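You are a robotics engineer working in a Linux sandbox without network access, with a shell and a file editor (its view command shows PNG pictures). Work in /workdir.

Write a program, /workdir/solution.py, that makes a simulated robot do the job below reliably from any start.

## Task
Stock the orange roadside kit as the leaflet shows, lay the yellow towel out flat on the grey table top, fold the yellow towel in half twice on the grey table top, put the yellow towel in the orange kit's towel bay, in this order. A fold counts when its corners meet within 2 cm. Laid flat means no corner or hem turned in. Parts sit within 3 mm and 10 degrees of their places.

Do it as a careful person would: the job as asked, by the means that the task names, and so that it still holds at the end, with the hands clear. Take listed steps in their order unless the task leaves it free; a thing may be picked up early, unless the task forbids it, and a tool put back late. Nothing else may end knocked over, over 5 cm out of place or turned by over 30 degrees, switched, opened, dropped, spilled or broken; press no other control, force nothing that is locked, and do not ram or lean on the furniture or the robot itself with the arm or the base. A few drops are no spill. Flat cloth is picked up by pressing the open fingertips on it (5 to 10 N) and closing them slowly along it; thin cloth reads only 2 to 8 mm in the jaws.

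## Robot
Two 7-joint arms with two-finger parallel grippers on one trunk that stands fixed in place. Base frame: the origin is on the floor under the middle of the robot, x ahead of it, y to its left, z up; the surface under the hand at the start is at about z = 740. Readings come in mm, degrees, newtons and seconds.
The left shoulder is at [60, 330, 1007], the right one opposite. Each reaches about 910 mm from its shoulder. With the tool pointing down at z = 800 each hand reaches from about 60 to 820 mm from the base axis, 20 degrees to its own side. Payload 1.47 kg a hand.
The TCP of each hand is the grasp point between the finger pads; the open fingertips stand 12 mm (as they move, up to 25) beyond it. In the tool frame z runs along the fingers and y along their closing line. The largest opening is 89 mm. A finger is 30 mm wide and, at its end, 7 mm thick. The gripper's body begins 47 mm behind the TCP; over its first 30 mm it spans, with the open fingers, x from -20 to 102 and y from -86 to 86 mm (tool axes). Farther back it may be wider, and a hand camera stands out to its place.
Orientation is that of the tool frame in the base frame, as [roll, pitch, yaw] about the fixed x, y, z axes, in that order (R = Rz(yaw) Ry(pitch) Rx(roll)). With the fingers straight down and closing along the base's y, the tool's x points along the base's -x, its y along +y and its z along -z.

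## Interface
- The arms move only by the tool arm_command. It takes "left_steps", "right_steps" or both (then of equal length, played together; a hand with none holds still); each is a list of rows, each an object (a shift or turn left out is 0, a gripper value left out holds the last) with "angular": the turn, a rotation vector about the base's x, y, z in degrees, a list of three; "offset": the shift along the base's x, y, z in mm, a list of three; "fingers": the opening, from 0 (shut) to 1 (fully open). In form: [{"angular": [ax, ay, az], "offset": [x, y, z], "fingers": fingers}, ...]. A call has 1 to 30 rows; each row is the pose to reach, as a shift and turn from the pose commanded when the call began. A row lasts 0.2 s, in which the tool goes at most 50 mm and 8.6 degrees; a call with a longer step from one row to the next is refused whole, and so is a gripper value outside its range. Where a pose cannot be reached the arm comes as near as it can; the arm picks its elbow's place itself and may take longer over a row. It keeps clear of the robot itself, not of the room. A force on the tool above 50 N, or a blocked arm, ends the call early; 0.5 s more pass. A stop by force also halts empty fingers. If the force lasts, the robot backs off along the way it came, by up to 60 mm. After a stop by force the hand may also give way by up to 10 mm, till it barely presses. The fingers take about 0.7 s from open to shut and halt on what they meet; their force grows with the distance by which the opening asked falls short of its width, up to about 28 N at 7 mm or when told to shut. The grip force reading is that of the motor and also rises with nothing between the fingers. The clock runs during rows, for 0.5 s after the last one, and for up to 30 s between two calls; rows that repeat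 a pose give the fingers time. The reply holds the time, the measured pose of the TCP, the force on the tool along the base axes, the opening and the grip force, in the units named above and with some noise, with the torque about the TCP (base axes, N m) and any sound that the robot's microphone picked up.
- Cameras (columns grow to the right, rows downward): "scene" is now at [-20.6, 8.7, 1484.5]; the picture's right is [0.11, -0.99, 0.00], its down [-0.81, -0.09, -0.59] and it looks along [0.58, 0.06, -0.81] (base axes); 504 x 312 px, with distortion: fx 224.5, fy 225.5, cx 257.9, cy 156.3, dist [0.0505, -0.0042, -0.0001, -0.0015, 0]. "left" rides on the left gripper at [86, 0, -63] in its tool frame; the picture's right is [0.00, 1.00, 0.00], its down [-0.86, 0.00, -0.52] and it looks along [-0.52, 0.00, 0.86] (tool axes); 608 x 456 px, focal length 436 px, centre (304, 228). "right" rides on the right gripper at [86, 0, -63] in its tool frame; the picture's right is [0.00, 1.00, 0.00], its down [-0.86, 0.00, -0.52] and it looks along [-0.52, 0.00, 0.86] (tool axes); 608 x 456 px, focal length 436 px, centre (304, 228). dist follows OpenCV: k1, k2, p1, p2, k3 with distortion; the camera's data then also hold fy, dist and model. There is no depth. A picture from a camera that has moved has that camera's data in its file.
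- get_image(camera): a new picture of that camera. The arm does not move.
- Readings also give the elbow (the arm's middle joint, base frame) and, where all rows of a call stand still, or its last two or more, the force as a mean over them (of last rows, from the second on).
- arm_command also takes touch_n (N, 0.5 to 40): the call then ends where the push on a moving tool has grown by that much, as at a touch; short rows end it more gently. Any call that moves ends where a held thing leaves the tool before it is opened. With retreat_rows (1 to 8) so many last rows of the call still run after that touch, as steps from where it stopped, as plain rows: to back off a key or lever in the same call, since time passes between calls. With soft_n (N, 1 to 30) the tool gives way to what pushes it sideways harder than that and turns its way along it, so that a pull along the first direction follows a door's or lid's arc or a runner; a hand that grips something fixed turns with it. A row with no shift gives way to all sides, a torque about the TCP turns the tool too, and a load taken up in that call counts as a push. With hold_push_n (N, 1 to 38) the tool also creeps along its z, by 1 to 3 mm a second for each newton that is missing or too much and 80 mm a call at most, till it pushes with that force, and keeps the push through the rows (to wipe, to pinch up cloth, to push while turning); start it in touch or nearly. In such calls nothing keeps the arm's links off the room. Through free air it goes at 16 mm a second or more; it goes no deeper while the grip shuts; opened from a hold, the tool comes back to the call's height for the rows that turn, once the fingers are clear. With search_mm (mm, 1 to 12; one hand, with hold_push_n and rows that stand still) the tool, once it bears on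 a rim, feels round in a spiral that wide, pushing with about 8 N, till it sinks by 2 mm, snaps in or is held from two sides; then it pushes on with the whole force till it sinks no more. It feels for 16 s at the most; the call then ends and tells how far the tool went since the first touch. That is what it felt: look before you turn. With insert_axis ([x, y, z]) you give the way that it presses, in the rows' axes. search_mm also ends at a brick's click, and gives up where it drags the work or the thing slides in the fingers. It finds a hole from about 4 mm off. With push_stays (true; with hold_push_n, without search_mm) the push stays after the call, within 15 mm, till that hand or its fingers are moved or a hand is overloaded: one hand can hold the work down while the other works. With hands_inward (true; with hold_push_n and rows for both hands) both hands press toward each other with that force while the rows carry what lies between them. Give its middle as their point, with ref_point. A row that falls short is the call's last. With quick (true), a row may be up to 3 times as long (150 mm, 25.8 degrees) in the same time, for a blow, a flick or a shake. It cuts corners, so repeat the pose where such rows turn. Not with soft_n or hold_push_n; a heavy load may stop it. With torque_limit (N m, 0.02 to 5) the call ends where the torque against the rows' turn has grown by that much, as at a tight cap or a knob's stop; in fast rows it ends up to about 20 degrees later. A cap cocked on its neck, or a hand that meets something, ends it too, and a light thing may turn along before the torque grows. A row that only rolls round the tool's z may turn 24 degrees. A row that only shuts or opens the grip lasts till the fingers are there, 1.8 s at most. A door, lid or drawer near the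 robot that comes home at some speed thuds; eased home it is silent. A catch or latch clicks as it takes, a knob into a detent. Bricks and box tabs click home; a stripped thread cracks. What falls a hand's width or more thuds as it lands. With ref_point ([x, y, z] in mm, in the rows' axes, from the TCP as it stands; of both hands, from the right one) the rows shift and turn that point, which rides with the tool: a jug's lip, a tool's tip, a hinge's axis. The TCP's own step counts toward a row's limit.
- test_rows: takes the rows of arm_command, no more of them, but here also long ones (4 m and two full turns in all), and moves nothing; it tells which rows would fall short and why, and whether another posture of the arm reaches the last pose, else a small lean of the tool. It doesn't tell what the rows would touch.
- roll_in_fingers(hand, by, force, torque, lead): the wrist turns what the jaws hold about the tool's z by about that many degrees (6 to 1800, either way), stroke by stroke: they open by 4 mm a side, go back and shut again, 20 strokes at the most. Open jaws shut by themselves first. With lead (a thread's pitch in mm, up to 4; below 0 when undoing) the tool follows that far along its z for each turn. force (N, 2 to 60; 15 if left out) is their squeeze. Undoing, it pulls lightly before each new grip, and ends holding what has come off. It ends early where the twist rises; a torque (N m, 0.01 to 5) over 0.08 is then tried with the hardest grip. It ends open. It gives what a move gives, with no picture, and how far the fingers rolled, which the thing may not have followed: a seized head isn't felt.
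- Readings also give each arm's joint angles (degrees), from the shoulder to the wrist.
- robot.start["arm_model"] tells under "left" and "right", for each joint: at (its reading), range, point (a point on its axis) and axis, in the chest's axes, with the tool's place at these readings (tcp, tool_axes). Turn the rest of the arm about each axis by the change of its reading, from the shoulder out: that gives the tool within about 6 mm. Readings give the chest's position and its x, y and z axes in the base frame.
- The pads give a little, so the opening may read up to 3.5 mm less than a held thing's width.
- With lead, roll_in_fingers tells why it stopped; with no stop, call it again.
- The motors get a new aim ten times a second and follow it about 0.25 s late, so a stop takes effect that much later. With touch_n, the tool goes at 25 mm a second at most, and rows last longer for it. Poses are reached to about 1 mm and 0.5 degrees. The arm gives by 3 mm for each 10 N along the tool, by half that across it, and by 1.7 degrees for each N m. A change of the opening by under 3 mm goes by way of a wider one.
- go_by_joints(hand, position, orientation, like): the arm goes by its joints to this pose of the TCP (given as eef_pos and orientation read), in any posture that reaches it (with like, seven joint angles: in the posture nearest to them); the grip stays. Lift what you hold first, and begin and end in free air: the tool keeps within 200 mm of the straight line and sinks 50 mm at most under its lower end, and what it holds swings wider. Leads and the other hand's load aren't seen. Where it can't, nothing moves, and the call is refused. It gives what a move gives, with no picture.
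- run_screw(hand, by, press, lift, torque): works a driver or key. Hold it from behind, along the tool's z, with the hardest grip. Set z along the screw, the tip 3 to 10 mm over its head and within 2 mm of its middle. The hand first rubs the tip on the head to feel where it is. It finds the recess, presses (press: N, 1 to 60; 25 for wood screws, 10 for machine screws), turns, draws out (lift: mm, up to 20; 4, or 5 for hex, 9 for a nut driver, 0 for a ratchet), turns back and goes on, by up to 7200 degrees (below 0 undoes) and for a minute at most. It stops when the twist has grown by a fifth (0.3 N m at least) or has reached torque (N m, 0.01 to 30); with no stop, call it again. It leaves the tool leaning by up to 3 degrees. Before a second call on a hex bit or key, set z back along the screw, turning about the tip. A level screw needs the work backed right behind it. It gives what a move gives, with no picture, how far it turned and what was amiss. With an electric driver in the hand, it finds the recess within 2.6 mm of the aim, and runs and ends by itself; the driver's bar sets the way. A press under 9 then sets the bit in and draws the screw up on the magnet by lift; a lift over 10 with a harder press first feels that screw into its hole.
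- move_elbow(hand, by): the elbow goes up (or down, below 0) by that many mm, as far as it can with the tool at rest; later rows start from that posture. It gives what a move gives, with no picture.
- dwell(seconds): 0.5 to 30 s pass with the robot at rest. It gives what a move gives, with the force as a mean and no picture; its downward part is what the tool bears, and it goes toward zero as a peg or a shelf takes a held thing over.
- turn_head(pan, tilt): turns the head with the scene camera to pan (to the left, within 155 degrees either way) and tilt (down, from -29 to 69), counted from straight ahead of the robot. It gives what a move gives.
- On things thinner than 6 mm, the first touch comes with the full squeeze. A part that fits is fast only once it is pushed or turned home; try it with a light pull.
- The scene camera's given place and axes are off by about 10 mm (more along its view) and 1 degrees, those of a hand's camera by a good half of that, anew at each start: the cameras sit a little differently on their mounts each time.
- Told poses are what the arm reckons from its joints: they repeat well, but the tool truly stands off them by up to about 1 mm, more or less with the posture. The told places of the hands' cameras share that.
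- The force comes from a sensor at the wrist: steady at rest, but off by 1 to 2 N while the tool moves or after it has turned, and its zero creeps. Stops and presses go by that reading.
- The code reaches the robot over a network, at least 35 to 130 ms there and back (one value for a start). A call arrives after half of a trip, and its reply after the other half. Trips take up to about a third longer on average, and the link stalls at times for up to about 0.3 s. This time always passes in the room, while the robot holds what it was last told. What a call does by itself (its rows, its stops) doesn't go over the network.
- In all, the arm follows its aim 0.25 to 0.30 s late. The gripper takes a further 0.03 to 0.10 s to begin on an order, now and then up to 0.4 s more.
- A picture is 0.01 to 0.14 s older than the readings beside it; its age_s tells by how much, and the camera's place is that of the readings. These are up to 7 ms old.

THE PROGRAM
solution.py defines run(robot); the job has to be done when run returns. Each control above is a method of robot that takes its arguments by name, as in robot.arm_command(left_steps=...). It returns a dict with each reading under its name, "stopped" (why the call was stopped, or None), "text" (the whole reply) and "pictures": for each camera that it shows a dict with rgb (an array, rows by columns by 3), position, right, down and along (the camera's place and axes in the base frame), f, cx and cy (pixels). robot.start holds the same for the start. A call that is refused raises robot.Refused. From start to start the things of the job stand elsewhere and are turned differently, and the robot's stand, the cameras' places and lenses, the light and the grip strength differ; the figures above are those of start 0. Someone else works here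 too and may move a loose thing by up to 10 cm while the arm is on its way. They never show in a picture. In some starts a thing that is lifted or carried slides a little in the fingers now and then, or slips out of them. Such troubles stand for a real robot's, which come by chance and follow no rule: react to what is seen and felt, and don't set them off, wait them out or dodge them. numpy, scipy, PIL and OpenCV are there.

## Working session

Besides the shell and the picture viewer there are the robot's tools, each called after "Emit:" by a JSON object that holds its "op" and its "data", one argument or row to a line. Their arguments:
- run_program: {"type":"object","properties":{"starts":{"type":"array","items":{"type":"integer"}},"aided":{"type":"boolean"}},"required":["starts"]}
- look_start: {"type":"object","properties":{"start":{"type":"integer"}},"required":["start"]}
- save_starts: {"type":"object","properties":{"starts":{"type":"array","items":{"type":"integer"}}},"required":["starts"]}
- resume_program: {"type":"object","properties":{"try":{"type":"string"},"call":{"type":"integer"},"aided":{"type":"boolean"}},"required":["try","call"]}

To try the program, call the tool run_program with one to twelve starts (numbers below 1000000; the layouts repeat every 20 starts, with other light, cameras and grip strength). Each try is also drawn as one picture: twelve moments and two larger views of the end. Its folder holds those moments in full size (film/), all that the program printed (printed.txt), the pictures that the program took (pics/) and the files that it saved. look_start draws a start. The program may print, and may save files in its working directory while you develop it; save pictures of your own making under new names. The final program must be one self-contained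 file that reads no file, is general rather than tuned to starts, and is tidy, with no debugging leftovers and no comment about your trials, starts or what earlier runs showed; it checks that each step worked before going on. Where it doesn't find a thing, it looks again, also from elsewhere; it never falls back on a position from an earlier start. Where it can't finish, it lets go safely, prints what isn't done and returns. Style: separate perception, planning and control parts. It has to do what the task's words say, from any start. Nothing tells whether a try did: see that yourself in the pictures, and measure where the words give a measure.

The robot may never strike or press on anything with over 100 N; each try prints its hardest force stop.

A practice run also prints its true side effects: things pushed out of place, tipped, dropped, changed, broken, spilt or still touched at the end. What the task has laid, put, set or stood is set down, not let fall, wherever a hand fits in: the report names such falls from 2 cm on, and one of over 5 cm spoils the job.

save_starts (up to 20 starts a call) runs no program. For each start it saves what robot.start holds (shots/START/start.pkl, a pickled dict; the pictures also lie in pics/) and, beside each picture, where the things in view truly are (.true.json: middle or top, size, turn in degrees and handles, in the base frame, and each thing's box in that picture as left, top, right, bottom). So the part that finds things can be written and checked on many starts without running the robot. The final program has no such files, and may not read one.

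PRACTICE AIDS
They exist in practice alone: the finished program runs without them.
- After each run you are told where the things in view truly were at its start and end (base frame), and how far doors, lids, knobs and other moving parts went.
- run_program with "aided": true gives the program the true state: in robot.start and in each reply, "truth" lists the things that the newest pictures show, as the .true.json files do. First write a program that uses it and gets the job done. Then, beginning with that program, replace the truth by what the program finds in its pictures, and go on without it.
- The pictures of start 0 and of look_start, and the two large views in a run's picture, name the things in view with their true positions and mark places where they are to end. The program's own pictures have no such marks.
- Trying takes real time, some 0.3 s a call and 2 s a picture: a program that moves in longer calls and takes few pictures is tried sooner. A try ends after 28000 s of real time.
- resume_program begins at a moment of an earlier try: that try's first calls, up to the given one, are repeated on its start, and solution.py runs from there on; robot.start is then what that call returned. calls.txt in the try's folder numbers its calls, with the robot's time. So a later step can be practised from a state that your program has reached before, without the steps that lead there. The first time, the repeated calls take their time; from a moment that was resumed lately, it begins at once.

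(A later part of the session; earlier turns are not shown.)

```bash
cd /workdir; ls runs/002_start0 runs/002_start0/*/; cut -c1-1500 runs/002_start0/printed.txt | head -80 | cut -c1-700; cat runs/002_start0/calls.txt | cut -c1-200
```

```text
runs/002_start0:
calls.txt
film
film.png
leaf.pkl
leaf1.pkl
leaf2.pkl
leaf3.pkl
leaf4.pkl
parts.pkl
pics
printed.txt
solution.py
tray.pkl
tray2.pkl

runs/002_start0/film/:
00_0s.png
01_0s.png
02_6s.png
03_6s.png
04_6s.png
05_11s.png
06_11s.png
07_18s.png
08_18s.png
09_18s.png
10_18s.png
11_18s.png

runs/002_start0/pics/:
000_left.json
000_left.png
000_right.json
000_right.png
000_scene.json
000_scene.png
002_left.json
002_left.png
004_left.json
004_left.png
007_left.json
007_left.png
009_left.json
009_left.png
012_left.json
012_left.png
014_left.json
014_left.png
016_left.json
016_left.png
019_right.json
019_right.png
['Refused', 'start']
move {'left': ([560, 91, 1050], [560.9, 91.0, 1050.2], [179.8, 24.8, -179.7], [76.6, -1.8, -46.6, 112.4, -18.3, 48.5, -140.3], [0.5, 0.2, 0.2], 88.8), 'right': ([400, -300, 1000], [399.7, -300.0, 999.2], [-180.0, 0.2, -179.7], [32.7, -29.2, -23.3, 136.7, -11.8, 70.6, -164.3], [-0.3, -0.1, -0.2], 88.8)} None 1.6
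1.8404839038848877 time_s: 1.6
left_eef_pos: [560.9, 91.0, 1050.2]
left_orientation: [179.8, 24.8, -179.7]
left_contact_force: [0.5, 0.2, 0.2]
left_moment: [-0.05, 0.05, -0.01]
left_width: 88.8
left_gripper_force: 0.0
left_joint angles: [76.6, -1.8, -46.6, 112.4, -18.3, 48.5, -140.3]
left_elbow: [103.1, 313.1, 1301.0]
right_eef_pos: [399.7, -300.0, 999.2]
right_orientation: [-180.0, 0.2, -179.7]
right_contact_force: [-0.3, -0.1, -0.2]
right_moment: [0.02, -0.03, 0.0]
right_width: 88.8
right_gripper_force: 0.0
right_joint angles: [32.7, -29.2, -23.3, 136.7, -11.8, 70.6, -164.3]
right_elbow: [-14.0, -401.9, 1286.0]
left joints allow a turn about the tool's z of: [30.0, -310.0]
right joints allow a turn about the tool's z of: [360.0, -70.0]
chest position: [0.1, -0.1, 1007.0]
chest axes: [[1.0, -0.0001, 0.0], [0.0001, 1.0, 0.0], [0.0, 0.0, 1.0]]
head pan, tilt: [6.1, 54.1] ['stopped', 'text', 'time_s', 'left_eef_pos', 'left_orientation', 'left_contact_force', 'left_moment', 'left_width', 'left_gripper_force', 'left_joint angles', 'left_elbow', 'right_eef_pos', 'right_orientation', 'right_contact_force', 'right_moment', 'right_width', 'right_gripper_force', 'right_joint angles', 'right_elbow', "left joints allow a turn about the tool's z of", "right joints allow a turn about the tool's z of", 'chest position', 'chest axes', 'head pan, tilt', 'truth', 'pictures'] []
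taken ['stopped', 'text', 'taken', 'truth', 'pictures']
move {'left': ([690, 10, 900], [688.7, 10.4, 900.6], [-180.0, 25.0, 179.7], [55.9, 40.5, -34.2, 86.7, 14.0, 36.9, -157.3], [0.5, 0.2, 0.2], 88.8)} None 3.4
move {'left': ([690, 190, 900], [690.2, 188.0, 899.6], [-179.6, 25.2, 179.9], [30.9, 24.4, -18.7, 107.3, 3.5, 24.9, -167.6], [0.1, 0.4, -0.2], 88.8)} None 5.8
move {'left': ([720, 10, 1020], [720.4, 12.3, 1020.1], [-180.0, 25.2, -179.7], [39.0, 37.9, -16.4, 64.7, -2.0, 56.1, -151.0], [0.2, 0.4, 0.0], 88.8)} None 8.5
move {'left': ([720, 170, 1020], [720.3, 167.9, 1019.2], [179.8, 24.6, 179.9], [30.2, 23.8, -18.2, 87.0, 1.2, 46.4, -165.7], [0.1, 0.4, 0.1], 88.8)} None 10.9
move {'left': ([580, 405, 900], [579.2, 405.7, 900.6], [-179.8, 0.5, -180.0], [-53.6, 20.7, 49.8, 110.3, -18.5, 56.9, -175.5], [0.2, 0.7, -0.1], 88.8)} None 13.3
move {'left': ([560, 405, 1000], [560.0, 405.7, 999.6], [179.9, -31.3, -179.9], [-29.0, 43.0, 41.6, 57.8, -23.9, 118.8, -174.0], [0.2, -0.1, -0.3], 88.8)} None 15.7
move {'right': ([550, -230, 1050], [550.4, -230.6, 1049.1], [-179.8, -31.0, 179.8], [17.7, 38.8, -17.7, 49.1, 13.6, 124.2, -174.6], [-0.2, 0.2, -0.3], 88.8)} None 17.6
{'stopped': None, 'text': 'right hand would fall short: row 1 (row 1: the arm is stretched; short by 639.0 mm and 0.0 degrees; no clear posture reaches the last pose from here)', 'right hand would fall short': 'row 1 (row 1: the arm is stretched; short by 639.0 mm and 0.0 degrees; no clear posture reaches the last pose from here)', 'truth': [{'name': 'green grease pot', 'centre': [673.0, -283.0, 767.0], 'size': [44.0, 44.0, 37.0], 'yaw': 30.0, 'tilt': 0, 'foot_top_z': [749.0, 786.0]}, {'name': 'red tape roll', 'centre': [464.0, -199.0, 758.0], 'size': [46.0, 46.0, 19.0], 'yaw': 11.0, 'tilt': 0, 'foot_top_z': [749.0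, 768.0]}, {'name': 'spare wheel bearing', 'centre': [334.0, -290.0, 750.0], '
1 1.6 s arm_command
2 1.8 s get_image
3 3.4 s arm_command
4 3.5 s get_image
5 5.8 s arm_command
6 6.0 s get_image
7 8.5 s arm_command
8 8.6 s get_image
9 10.9 s arm_command
10 11.0 s get_image
11 13.3 s arm_command
12 13.4 s get_image
13 15.7 s arm_command
14 15.8 s get_image
15 17.6 s arm_command
16 17.7 s get_image
17 17.8 s test_rows
```

```bash
cd /workdir; cat > dev/mont.py <<'E'
import sys,cv2,numpy as np,argparse
a=argparse.ArgumentParser(); a.add_argument('f',nargs='+'); a.add_argument('-c',type=int,default=3); a.add_argument('-s',type=float,default=1); a.add_argument('-r',action='store_true'); a.add_argument('-o',default='/tmp/m.png')
a=a.parse_args()
ims=[]
for f in a.f:
    im=cv2.imread(f)
    if a.r and 'scene' not in f: im=im[::-1,::-1].copy()
    if a.s!=1: im=cv2.resize(im,None,fx=a.s,fy=a.s,interpolation=cv2.INTER_AREA if a.s<1 else cv2.INTER_CUBIC)
    p=f.split('/')
    cv2.putText(im,(p[1].split('_')[-1]+' ' if p[0]=='runs' else '')+p[-1][:-4],(3,13),0,0.45,(255,0,255),1); ims.append(im)
h=max(i.shape[0] for i in ims); w=max(i.shape[1] for i in ims)
ims=[cv2.copyMakeBorder(i,0,h-i.shape[0],0,w-i.shape[1],0) for i in ims]
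while len(ims)%a.c: ims.append(np.zeros_like(ims[0]))
cv2.imwrite(a.o,np.vstack([np.hstack(ims[k:k+a.c]) for k in range(0,len(ims),a.c)]))
E
P=runs/002_start0/pics; python3 dev/mont.py -r $P/002_left.png $P/004_left.png $P/007_left.png $P/009_left.png $P/012_left.png $P/014_left.png $P/016_left.png $P/019_right.png runs/002_start0/film/11_18s.png -c 3; python3 dev/mont.py -r $P/002_left.png $P/004_left.png $P/007_left.png $P/009_left.png $P/012_left.png $P/014_left.png $P/016_left.png $P/019_right.png
```

```text
(no output)
```

View /tmp/m.png

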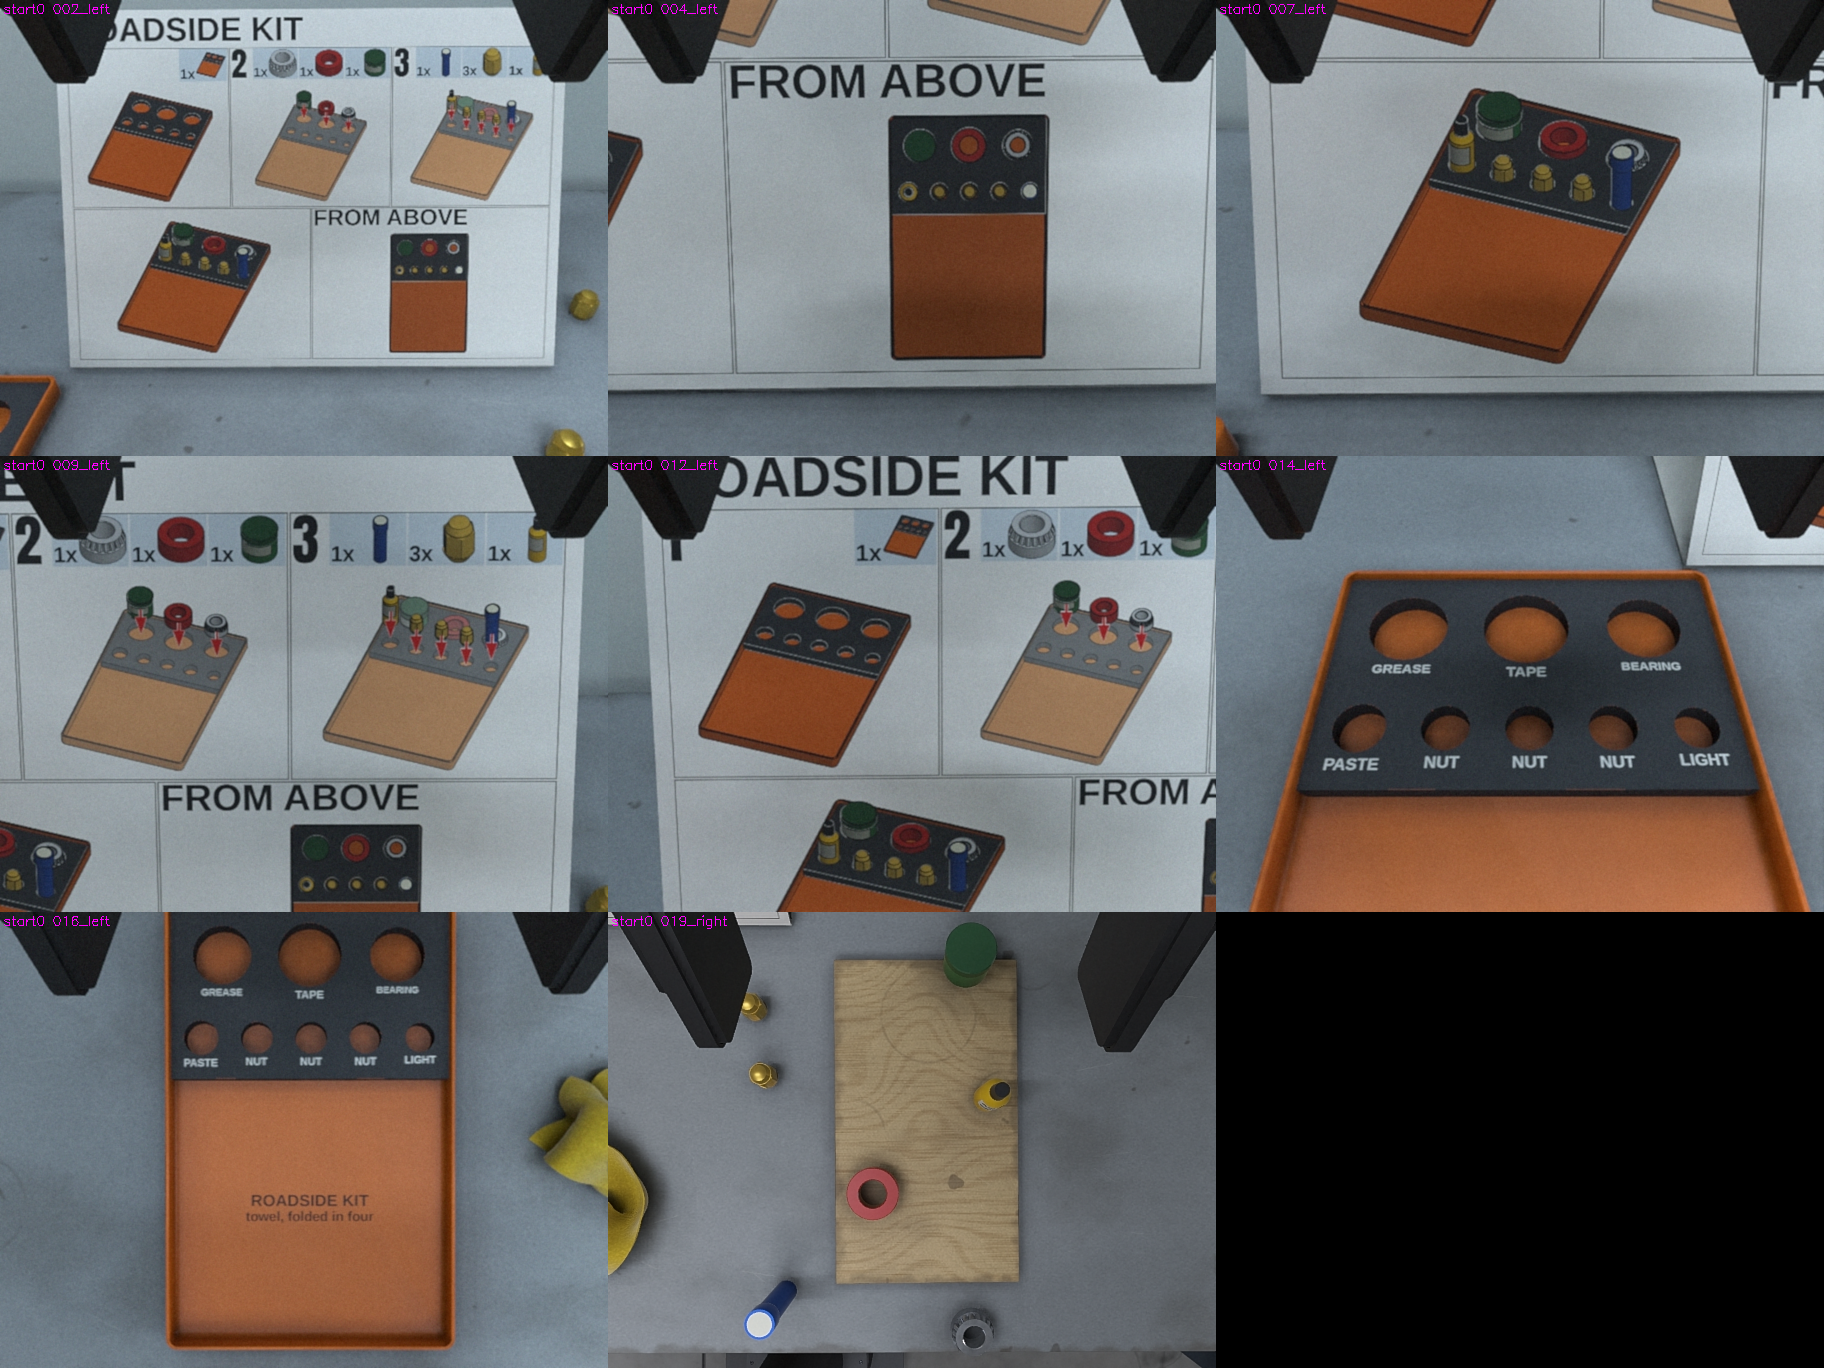

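View /workdir/runs/002_start0/film.png

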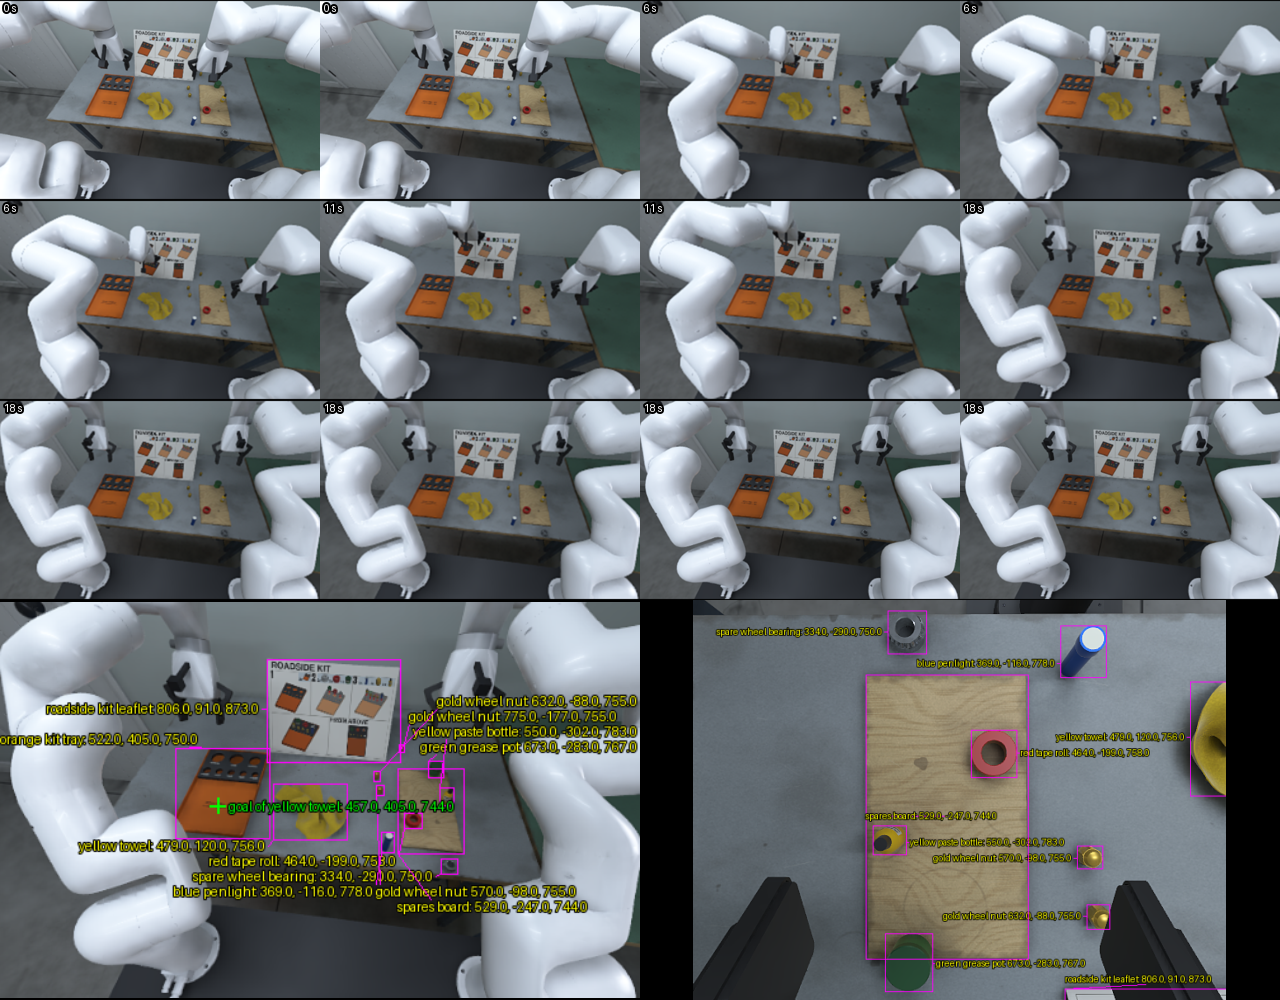

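```bash
cd /workdir
cat > dev/base0.py <<'E'
import numpy as np, cv2, pickle, time, math
from scipy.spatial.transform import Rotation as Rot
def Rz(a): return Rot.from_euler('z',a,degrees=True).as_matrix()
def Ry(a): return Rot.from_euler('y',a,degrees=True).as_matrix()
def Rx(a): return Rot.from_euler('x',a,degrees=True).as_matrix()
def down(psi,tilt=0):
    "psi: heading of camera side; tilt>0 fingers swing toward the camera side (31: camera looks straight down)"
    return Rz(psi)@Ry(-tilt)@np.diag([1.,-1,-1])
class B:
    def __init__(s,robot):
        s.r=robot; s.last=robot.start; s.n=0; s.t0=time.time()
        if 'left_eef_pos' not in s.last: s.last=robot.dwell(seconds=0.5)
        s.c={h:s.pose(h) for h in('left','right')}
    def pose(s,h):
        return np.array(s.last[h+'_eef_pos'],float), Rot.from_euler('xyz',s.last[h+'_orientation'],degrees=True).as_matrix()
    def say(s,tag,hs):
        r=s.last
        print(tag,*[f"{h[0]} p{r[h+'_eef_pos']} F{r[h+'_contact_force']} w{r[h+'_width']} g{r[h+'_gripper_force']} j{[int(x) for x in r[h+'_joint angles']]}" for h in hs],r['stopped'],r['time_s'],round(time.time()-s.t0),{k:v for k,v in r.items() if not k.startswith(('left_','right_','left j','right j','chest','head','truth','pict','text','time','stopped'))})
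    def cmd(s,**k):
        s.last=s.r.arm_command(**k)
        hs=[h for h in('left','right') if h+'_steps' in k]
        for h in hs:
            row=k[h+'_steps'][-1]; p,R=s.c[h]
            s.c[h]=(p+row.get('offset',[0,0,0]),Rot.from_rotvec(row.get('angular',[0,0,0]),degrees=True).as_matrix()@R)
            if s.last['stopped'] or 'hold_push_n' in k or np.linalg.norm(s.c[h][0]-s.pose(h)[0])>6: s.c[h]=s.pose(h)
        s.say('cmd',hs)
        return s.last
    def move(s,speed=45,fingers=None,opts={},n=1,**tg):
        d={}
        for h,(p,R) in tg.items():
            p0,R0=s.c[h]; R=R0 if R is None else R
            dp=np.array(p,float)-p0
            psi0=math.degrees(math.atan2(R0[0,1],-R0[1,1])); psi1=math.degrees(math.atan2(R[0,1],-R[1,1]))
            dpsi=(psi1-psi0+180)%360-180
            j7=s.last[h+'_joint angles'][6]*(1 if h=='left' else -1)
            if abs(dpsi)>60 and abs(j7+dpsi)>200: dpsi-=360*np.sign(dpsi)
            rv=Rot.from_matrix(Rz(-dpsi)@R@R0.T).as_rotvec(degrees=True)
            d[h]=(p0,R0,dp,dpsi,rv); n=max(n,int(np.ceil(np.linalg.norm(dp)/speed)),int(np.ceil((np.hypot(abs(dpsi)+abs(rv[2]),np.linalg.norm(rv[:2])))/8.3)))
        for i0 in range(0,n,30):
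            k={}
            for h,(p0,R0,dp,dpsi,rv) in d.items():
                pc,Rc=s.c[h]
                k[h+'_steps']=[dict(offset=(p0+dp*i/n-pc).tolist(),angular=Rot.from_matrix(Rz(dpsi*i/n)@Rot.from_rotvec(rv*i/n,degrees=True).as_matrix()@R0@Rc.T).as_rotvec(degrees=True).tolist(),**({} if fingers is None else {'fingers':fingers})) for i in range(i0+1,min(n,i0+30)+1)]
            r=s.cmd(**k,**opts)
            if r['stopped']: break
        return r
    def rel(s,h,d,**k): return s.move(**{h:(s.c[h][0]+d,None)},**k)
    def pic(s,c):
        r=s.r.get_image(camera=c); s.tr=r.get('truth'); print('pic',c); return r
    def towel(s):
        t=[t for t in s.r.dwell(seconds=0.5)['truth'] if t['name']=='yellow towel']
        if not t: s.pic('scene'); t=[t for t in s.tr if t['name']=='yellow towel']
        print('TOWEL',t[0]); return t[0]
    def pinch(s,h,xy,psi,op=0.5,force=7):
        s.move(**{h:([*xy,820],down(psi))},fingers=op)
        s.move(**{h:([*xy,772],down(psi))})
        s.move(**{h:([*xy,750],down(psi))},speed=4,opts=dict(touch_n=3))
        rows=[dict(fingers=op)]*3+[dict(fingers=op*(1-i/10)) for i in range(1,11)]+[dict(fingers=0)]*2
        s.cmd(**{h+'_steps':rows},hold_push_n=force)
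E
cat dev/base0.py > solution.py; cat >> solution.py <<'E'
def run(robot):
    b=B(robot)
    b.move(left=([480,120,1000],down(90,31)),right=([400,-300,1000],down(-90)))
    b.pic('left')
    b.move(left=([530,170,830],down(90,31))); b.pic('left')
    b.last=robot.dwell(seconds=1); b.say('dw',['left'])
    b.pinch('left',[508,212],90+90-20)
    b.pic('left'); b.towel()
    b.rel('left',[0,0,60],speed=20); b.pic('left'); b.towel()
    b.move(left=([480,120,1230],down(90)),right=([480,-250,1000],down(-90,-59)),speed=30)
    b.towel(); b.pic('right'); b.pic('scene'); b.pic('left')
    b.move(left=([480,120,1230],down(0)))
    b.towel(); b.pic('right'); b.pic('scene')
    b.move(left=([480,-30,1200],down(0)),right=([400,-400,1000],down(-90)),speed=20)
    b.move(left=([480,280,790],down(0)),speed=20)
    b.towel(); b.pic('scene')
    b.move(left=([480,280,790],down(0)),fingers=0.5,n=3)
    b.move(left=([480,120,1100],down(0,31)),fingers=1)
    b.pic('left'); b.towel()
E
```

```text
(no output)
```

Emit:
{"op": "run_program", "data": {
  "starts": [0],
  "aided": true
}}

```text
start 0: the program ran to its end; ended at 65 s after 34 calls; force stops 0; side effects: none; picture: runs/003_start0/film.png
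truly, at the start (base frame, mm): green grease pot middle [673.0, -283.0, 767.0], turned 30.0 degrees; red tape roll middle [464.0, -199.0, 758.0], turned 11.0 degrees; spare wheel bearing middle [334.0, -290.0, 750.0], turned -174.0 degrees; yellow paste bottle middle [550.0, -302.0, 783.0], turned -95.0 degrees; gold wheel nut middle [775.0, -177.0, 755.0], turned 112.0 degrees; gold wheel nut middle [632.0, -88.0, 755.0], turned 89.0 degrees; gold wheel nut middle [570.0, -98.0, 755.0], turned -173.0 degrees; blue penlight middle [369.0, -116.0, 778.0], turned -95.0 degrees; yellow towel middle [479.0, 120.0, 756.0], its own corners [[511.0, 234.0, 741.0], [587.0, 104.0, 741.0], [525.0, 56.0, 760.0], [407.0, 116.0, 743.0]], 35% lying open; grey table top top [670.0, 95.0, 740.0], turned -90.0 degrees; orange kit's towel bay top [457.0, 405.0, 744.0], turned -90.0 degrees; spares board middle [529.0, -247.0, 744.0], turned -89.0 degrees; orange kit tray middle [522.0, 405.0, 750.0], turned -90.0 degrees; roadside kit leaflet middle [806.0, 91.0, 873.0], turned -90.0 degrees
truly, at the end (base frame, mm): green grease pot middle [673.0, -283.0, 767.0], turned 30.0 degrees; red tape roll middle [464.0, -199.0, 758.0], turned 11.0 degrees; spare wheel bearing middle [334.0, -290.0, 750.0], turned -174.0 degrees; yellow paste bottle middle [550.0, -302.0, 783.0], turned -95.0 degrees; gold wheel nut middle [775.0, -177.0, 755.0], turned 112.0 degrees; gold wheel nut middle [632.0, -88.0, 755.0], turned 89.0 degrees; gold wheel nut middle [570.0, -98.0, 755.0], turned -173.0 degrees; blue penlight middle [369.0, -116.0, 778.0], turned -95.0 degrees; yellow towel middle [468.0, 190.0, 759.0], its own corners [[503.0, 269.0, 761.0], [402.0, 132.0, 752.0], [443.0, 59.0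, 741.0], [502.0, 151.0, 758.0]], 29% lying open; grey table top top [670.0, 95.0, 740.0], turned -90.0 degrees; orange kit's towel bay top [457.0, 405.0, 744.0], turned -90.0 degrees; spares board middle [529.0, -247.0, 744.0], turned -89.0 degrees; roadside kit leaflet middle [806.0, 91.0, 873.0], turned -90.0 degrees
8.0, 797.0]], 'top_z': 819.0, 'own_corners': [[488.0, 238.0, 797.0], [591.0, 111.0, 741.0], [532.0, 75.0, 757.0], [408.0, 119.0, 743.0]], 'lies_open': 0.34}
cmd l p[483.1, 133.9, 1168.5] F[0.8, -0.6, -0.4] w2.5 g27.7 j[-42, 2, 69, 82, -2, 96, 75] r p[468.6, -256.6, 1000.1] F[-3.2, 0.6, -0.3] w88.8 g0.0 j[0, -5, -15, 127, 48, 79, 57] None 43.0 147 {}
cmd l p[479.4, 120.8, 1226.5] F[0.6, -0.2, -0.4] w2.5 g27.8 j[-22, 15, 65, 62, -15, 110, 126] r p[479.6, -249.6, 1000.0] F[-3.2, 0.7, -0.3] w88.8 g0.0 j[0, 0, -16, 125, 55, 84, 51] None 44.6 154 {}
TOWEL {'name': 'yellow towel', 'centre': [478.0, 109.0, 1062.0], 'corners': [[429.0, 58.0, 954.0], [498.0, 45.0, 994.0], [533.0, 131.0, 981.0], [463.0, 163.0, 985.0]], 'top_z': 1221.0, 'own_corners': [[490.0, 153.0, 1187.0], [498.0, 45.0, 994.0], [482.0, 88.0, 880.0], [504.0, 140.0, 991.0]], 'lies_open': 0.13}
pic right
pic scene
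pic left
cmd l p[479.1, 121.0, 1226.1] F[0.7, -0.3, -0.7] w2.5 g27.7 j[-30, 22, 83, 62, -24, 112, 42] None 49.0 175 {}
TOWEL {'name': 'yellow towel', 'centre': [468.0, 125.0, 1063.0], 'corners': [[403.0, 116.0, 994.0], [480.0, 64.0, 981.0], [517.0, 156.0, 985.0], [438.0, 185.0, 962.0]], 'top_z': 1221.0, 'own_corners': [[510.0, 110.0, 1187.0], [403.0, 116.0, 994.0], [451.0, 123.0, 880.0], [494.0, 97.0, 987.0]], 'lies_open': 0.13}
pic right
pic scene
cmd l p[479.6, -29.4, 1196.1] F[0.9, -0.5, -0.3] w2.5 g27.4 j[19, 38, 62, 33, -39, 119, 53] r p[399.3, -400.4, 1000.3] F[-2.7, 0.1, -0.7] w88.8 g0.1 j[-7, -25, -3, 135, -1, 69, 79] None 52.9 190 {}
cmd l p[479.4, 280.1, 786.2] F[0.9, -0.8, 0.5] w2.5 g27.8 j[-69, 41, 76, 134, -57, 50, 46] None 58.8 217 {}
TOWEL {'name': 'yellow towel', 'centre': [468.0, 194.0, 759.0], 'corners': [[419.0, 87.0, 742.0], [514.0, 110.0, 745.0], [517.0, 280.0, 755.0], [444.0, 283.0, 777.0]], 'top_z': 800.0, 'own_corners': [[509.0, 264.0, 755.0], [403.0, 133.0, 753.0], [443.0, 59.0, 741.0], [502.0, 150.0, 757.0]], 'lies_open': 0.27}
pic scene
cmd l p[479.4, 280.2, 786.5] F[0.7, -0.5, 0.1] w44.0 g0.0 j[-69, 41, 76, 134, -57, 50, 46] None 61.7 229 {}
cmd l p[479.1, 121.1, 1097.1] F[1.1, -0.7, 0.1] w88.8 g0.1 j[-87, 34, 134, 124, -52, 66, 64] None 64.0 234 {}
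pic left
TOWEL {'name': 'yellow towel', 'centre': [468.0, 190.0, 759.0], 'corners': [[419.0, 87.0, 742.0], [513.0, 109.0, 741.0], [511.0, 295.0, 756.0], [432.0, 287.0, 760.0]], 'top_z': 803.0, 'own_corners': [[503.0, 269.0, 761.0], [402.0, 132.0, 752.0], [443.0, 59.0, 741.0], [502.0, 151.0, 758.0]], 'lies_open': 0.29}
```

```bash
cd /workdir; D=$(ls -d runs/* | tail -1); cat $D/printed.txt; python3 dev/mont.py -s 0.75 -c 4 $(ls $D/pics/*.png | tail -n +4)
```

```text
cmd l p[478.7, 134.0, 1004.8] F[0.8, 0.0, 0.1] w88.8 g0.0 j[27, 1, 10, 111, -28, 76, 112] r p[404.8, -283.9, 1004.7] F[-3.1, 0.0, -0.7] w88.8 g0.0 j[3, -25, 3, 134, 1, 70, 71] None 6.7 7 {}
cmd l p[479.8, 119.3, 999.9] F[0.7, 0.0, 0.2] w88.8 g0.0 j[29, 13, 10, 96, -25, 91, 134] r p[399.5, -299.8, 1000.1] F[-2.7, 0.0, -0.7] w88.8 g0.1 j[-1, -26, 5, 136, 2, 69, 92] None 8.0 9 {}
pic left
cmd l p[529.5, 170.2, 830.2] F[0.9, 0.0, 0.1] w88.8 g0.0 j[28, 26, 2, 105, -29, 67, 136] None 9.8 12 {}
pic left
dw l p[529.3, 170.2, 830.3] F[0.5, 0.1, -0.1] w88.8 g0.0 j[28, 26, 2, 106, -29, 67, 136] None 11.5 14 {}
cmd l p[511.5, 204.6, 821.7] F[0.4, -0.2, -0.2] w44.8 g0.1 j[-33, 21, 48, 123, -16, 46, -125] None 18.2 22 {}
cmd l p[508.2, 212.3, 819.9] F[0.3, 0.4, -0.1] w44.8 g0.2 j[-41, 21, 56, 128, -26, 42, -166] None 20.1 29 {}
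cmd l p[508.1, 211.6, 771.7] F[0.0, 0.3, 0.6] w44.8 g0.1 j[-34, 27, 48, 128, -34, 37, -160] None 21.2 34 {}
cmd l p[508.0, 212.2, 768.4] F[0.0, -0.4, 1.1] w44.8 g0.1 j[-34, 28, 48, 128, -35, 37, -160] stopped in row 3 (left hand): the force on the tool changed by as much as was asked; the commanded pose now lies on the row's line, as far along as the tool got 22.4 40 {}
cmd l p[508.7, 211.4, 769.4] F[-0.4, -0.8, 6.6] w4.8 g4.8 j[-34, 28, 48, 128, -35, 37, -160] None 32.5 94 {}
pic left
TOWEL {'name': 'yellow towel', 'centre': [483.0, 136.0, 751.0], 'corners': [[375.0, 107.0, 743.0], [474.0, 22.0, 764.0], [589.0, 115.0, 741.0], [492.0, 239.0, 744.0]], 'top_z': 787.0, 'own_corners': [[492.0, 239.0, 744.0], [589.0, 115.0, 741.0], [532.0, 76.0, 757.0], [409.0, 118.0, 743.0]], 'lies_open': 0.32}
cmd l p[507.5, 212.0, 825.8] F[0.0, -0.3, 0.0] w2.5 g28.2 j[-42, 20, 57, 128, -25, 43, -167] None 35.0 111 {}
pic left
TOWEL {'name': 'yellow towel', 'centre': [484.0, 136.0, 761.0], 'corners': [[375.0, 108.0, 741.0], [472.0, 20.0, 763.0], [591.0, 111.0, 741.0], [488.0, 238.0, 797.0]], 'top_z': 819.0, 'own_corners': [[488.0, 238.0, 797.0], [591.0, 111.0, 741.0], [532.0, 75.0, 757.0], [408.0, 119.0, 743.0]], 'lies_open': 0.34}
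cmd l p[483.1, 133.9, 1168.5] F[0.8, -0.6, -0.4] w2.5 g27.7 j[-42, 2, 69, 82, -2, 96, 75] r p[468.6, -256.6, 1000.1] F[-3.2, 0.6, -0.3] w88.8 g0.0 j[0, -5, -15, 127, 48, 79, 57] None 43.0 147 {}
cmd l p[479.4, 120.8, 1226.5] F[0.6, -0.2, -0.4] w2.5 g27.8 j[-22, 15, 65, 62, -15, 110, 126] r p[479.6, -249.6, 1000.0] F[-3.2, 0.7, -0.3] w88.8 g0.0 j[0, 0, -16, 125, 55, 84, 51] None 44.6 154 {}
TOWEL {'name': 'yellow towel', 'centre': [478.0, 109.0, 1062.0], 'corners': [[429.0, 58.0, 954.0], [498.0, 45.0, 994.0], [533.0, 131.0, 981.0], [463.0, 163.0, 985.0]], 'top_z': 1221.0, 'own_corners': [[490.0, 153.0, 1187.0], [498.0, 45.0, 994.0], [482.0, 88.0, 880.0], [504.0, 140.0, 991.0]], 'lies_open': 0.13}
pic right
pic scene
pic left
cmd l p[479.1, 121.0, 1226.1] F[0.7, -0.3, -0.7] w2.5 g27.7 j[-30, 22, 83, 62, -24, 112, 42] None 49.0 175 {}
TOWEL {'name': 'yellow towel', 'centre': [468.0, 125.0, 1063.0], 'corners': [[403.0, 116.0, 994.0], [480.0, 64.0, 981.0], [517.0, 156.0, 985.0], [438.0, 185.0, 962.0]], 'top_z': 1221.0, 'own_corners': [[510.0, 110.0, 1187.0], [403.0, 116.0, 994.0], [451.0, 123.0, 880.0], [494.0, 97.0, 987.0]], 'lies_open': 0.13}
pic right
pic scene
cmd l p[479.6, -29.4, 1196.1] F[0.9, -0.5, -0.3] w2.5 g27.4 j[19, 38, 62, 33, -39, 119, 53] r p[399.3, -400.4, 1000.3] F[-2.7, 0.1, -0.7] w88.8 g0.1 j[-7, -25, -3, 135, -1, 69, 79] None 52.9 190 {}
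cmd l p[479.4, 280.1, 786.2] F[0.9, -0.8, 0.5] w2.5 g27.8 j[-69, 41, 76, 134, -57, 50, 46] None 58.8 217 {}
TOWEL {'name': 'yellow towel', 'centre': [468.0, 194.0, 759.0], 'corners': [[419.0, 87.0, 742.0], [514.0, 110.0, 745.0], [517.0, 280.0, 755.0], [444.0, 283.0, 777.0]], 'top_z': 800.0, 'own_corners': [[509.0, 264.0, 755.0], [403.0, 133.0, 753.0], [443.0, 59.0, 741.0], [502.0, 150.0, 757.0]], 'lies_open': 0.27}
pic scene
cmd l p[479.4, 280.2, 786.5] F[0.7, -0.5, 0.1] w44.0 g0.0 j[-69, 41, 76, 134, -57, 50, 46] None 61.7 229 {}
cmd l p[479.1, 121.1, 1097.1] F[1.1, -0.7, 0.1] w88.8 g0.1 j[-87, 34, 134, 124, -52, 66, 64] None 64.0 234 {}
pic left
TOWEL {'name': 'yellow towel', 'centre': [468.0, 190.0, 759.0], 'corners': [[419.0, 87.0, 742.0], [513.0, 109.0, 741.0], [511.0, 295.0, 756.0], [432.0, 287.0, 760.0]], 'top_z': 803.0, 'own_corners': [[503.0, 269.0, 761.0], [402.0, 132.0, 752.0], [443.0, 59.0, 741.0], [502.0, 151.0, 758.0]], 'lies_open': 0.29}
```

View /tmp/m.png

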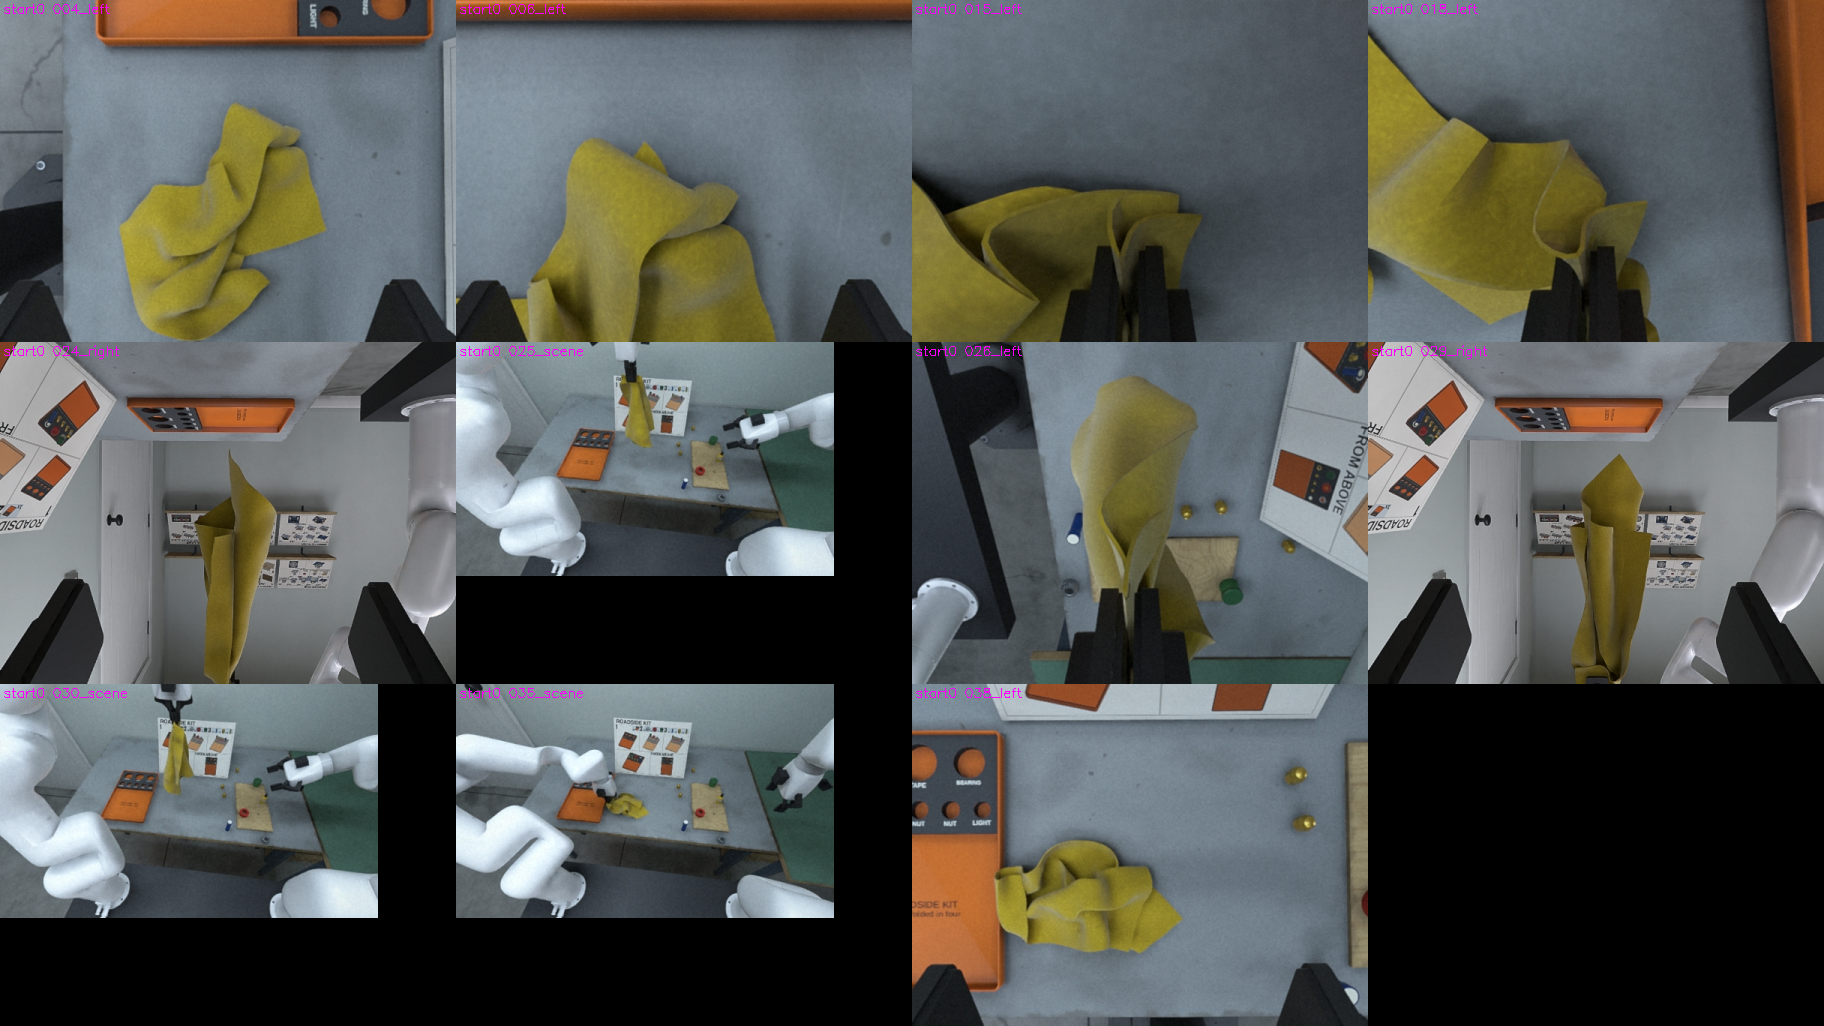

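```bash
cd /workdir
cat dev/base0.py > solution.py; cat >> solution.py <<'E'
def view(pt,psi,tilt,dist):
    R=down(psi,tilt); al=R@np.array([-.517,0,.856])
    return (np.array(pt,float)-al*dist-R@np.array([86,0,-63.]),R)
def run(robot):
    b=B(robot); D=[]
    def shot(h,tag):
        r=b.pic(h); D.append(dict(tag=tag,hand=h,pic=r['pictures'][h],pose=b.pose(h) if h!='scene' else None,truth=r['truth'],j=b.last.get(h+'_joint angles')))
    for h,s in(('left',1),('right',-1)):
        try:
            b.last=robot.go_by_joints(hand=h,position=[420,380*s,1050],orientation=[180,0,0],like=[0,-20,0,125,0,75,0]); b.c[h]=b.pose(h); b.say('gbj',[h])
        except robot.Refused as e:
            print(e); b.move(**{h:([420,380*s,1050],down(0))})
    shot('scene','scene')
    T={t['name']:t for t in b.tr}; parts=[t for t in b.tr if t['name'].split()[-1] in('pot','roll','bearing','bottle','nut','penlight')]
    tray=np.array(T['orange kit tray']['centre'])+[100,0,4]; bo=np.array(T['spares board']['centre']); tw=T['yellow towel']['centre']
    for (l,r) in [((tray-[50,0,0],0,31,400),(bo+[150,0,0],0,31,420)),((tray,-80,10,260),(bo+[-60,0,0],0,10,420)),((tray,0,50,260),(bo+[120,0,0],-90,20,400)),((tray,90,10,260),(bo+[0,0,0],70,31,400))]:
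        b.move(left=view(*l),right=view(*r)); shot('left','tray'); shot('right','survey')
    b.move(right=([420,-400,1000],down(0)))
    b.move(left=view([tw[0],tw[1],740],0,31,400)); shot('left','towel')
    b.move(left=view([tw[0],tw[1],740],0,10,380)); shot('left','towel')
    b.move(left=([420,450,1050],down(0)))
    for t in sorted(parts,key=lambda t:t['centre'][0]):
        c=np.array(t['centre']); az=math.degrees(math.atan2(c[1]+330,c[0]-60)); r=math.hypot(c[1]+330,c[0]-60)
        t0=0 if r<680 else 25 if r<760 else 40
        b.move(right=view(c,az,t0,215)); shot('right',('part',t))
        b.move(right=view(c,az-(60 if r<450 else 0),max(t0+25,50),235)); shot('right',('part',t))
    pickle.dump(D,open('data.pkl','wb'))
    print(' '*1500)
E
```

```text
(no output)
```

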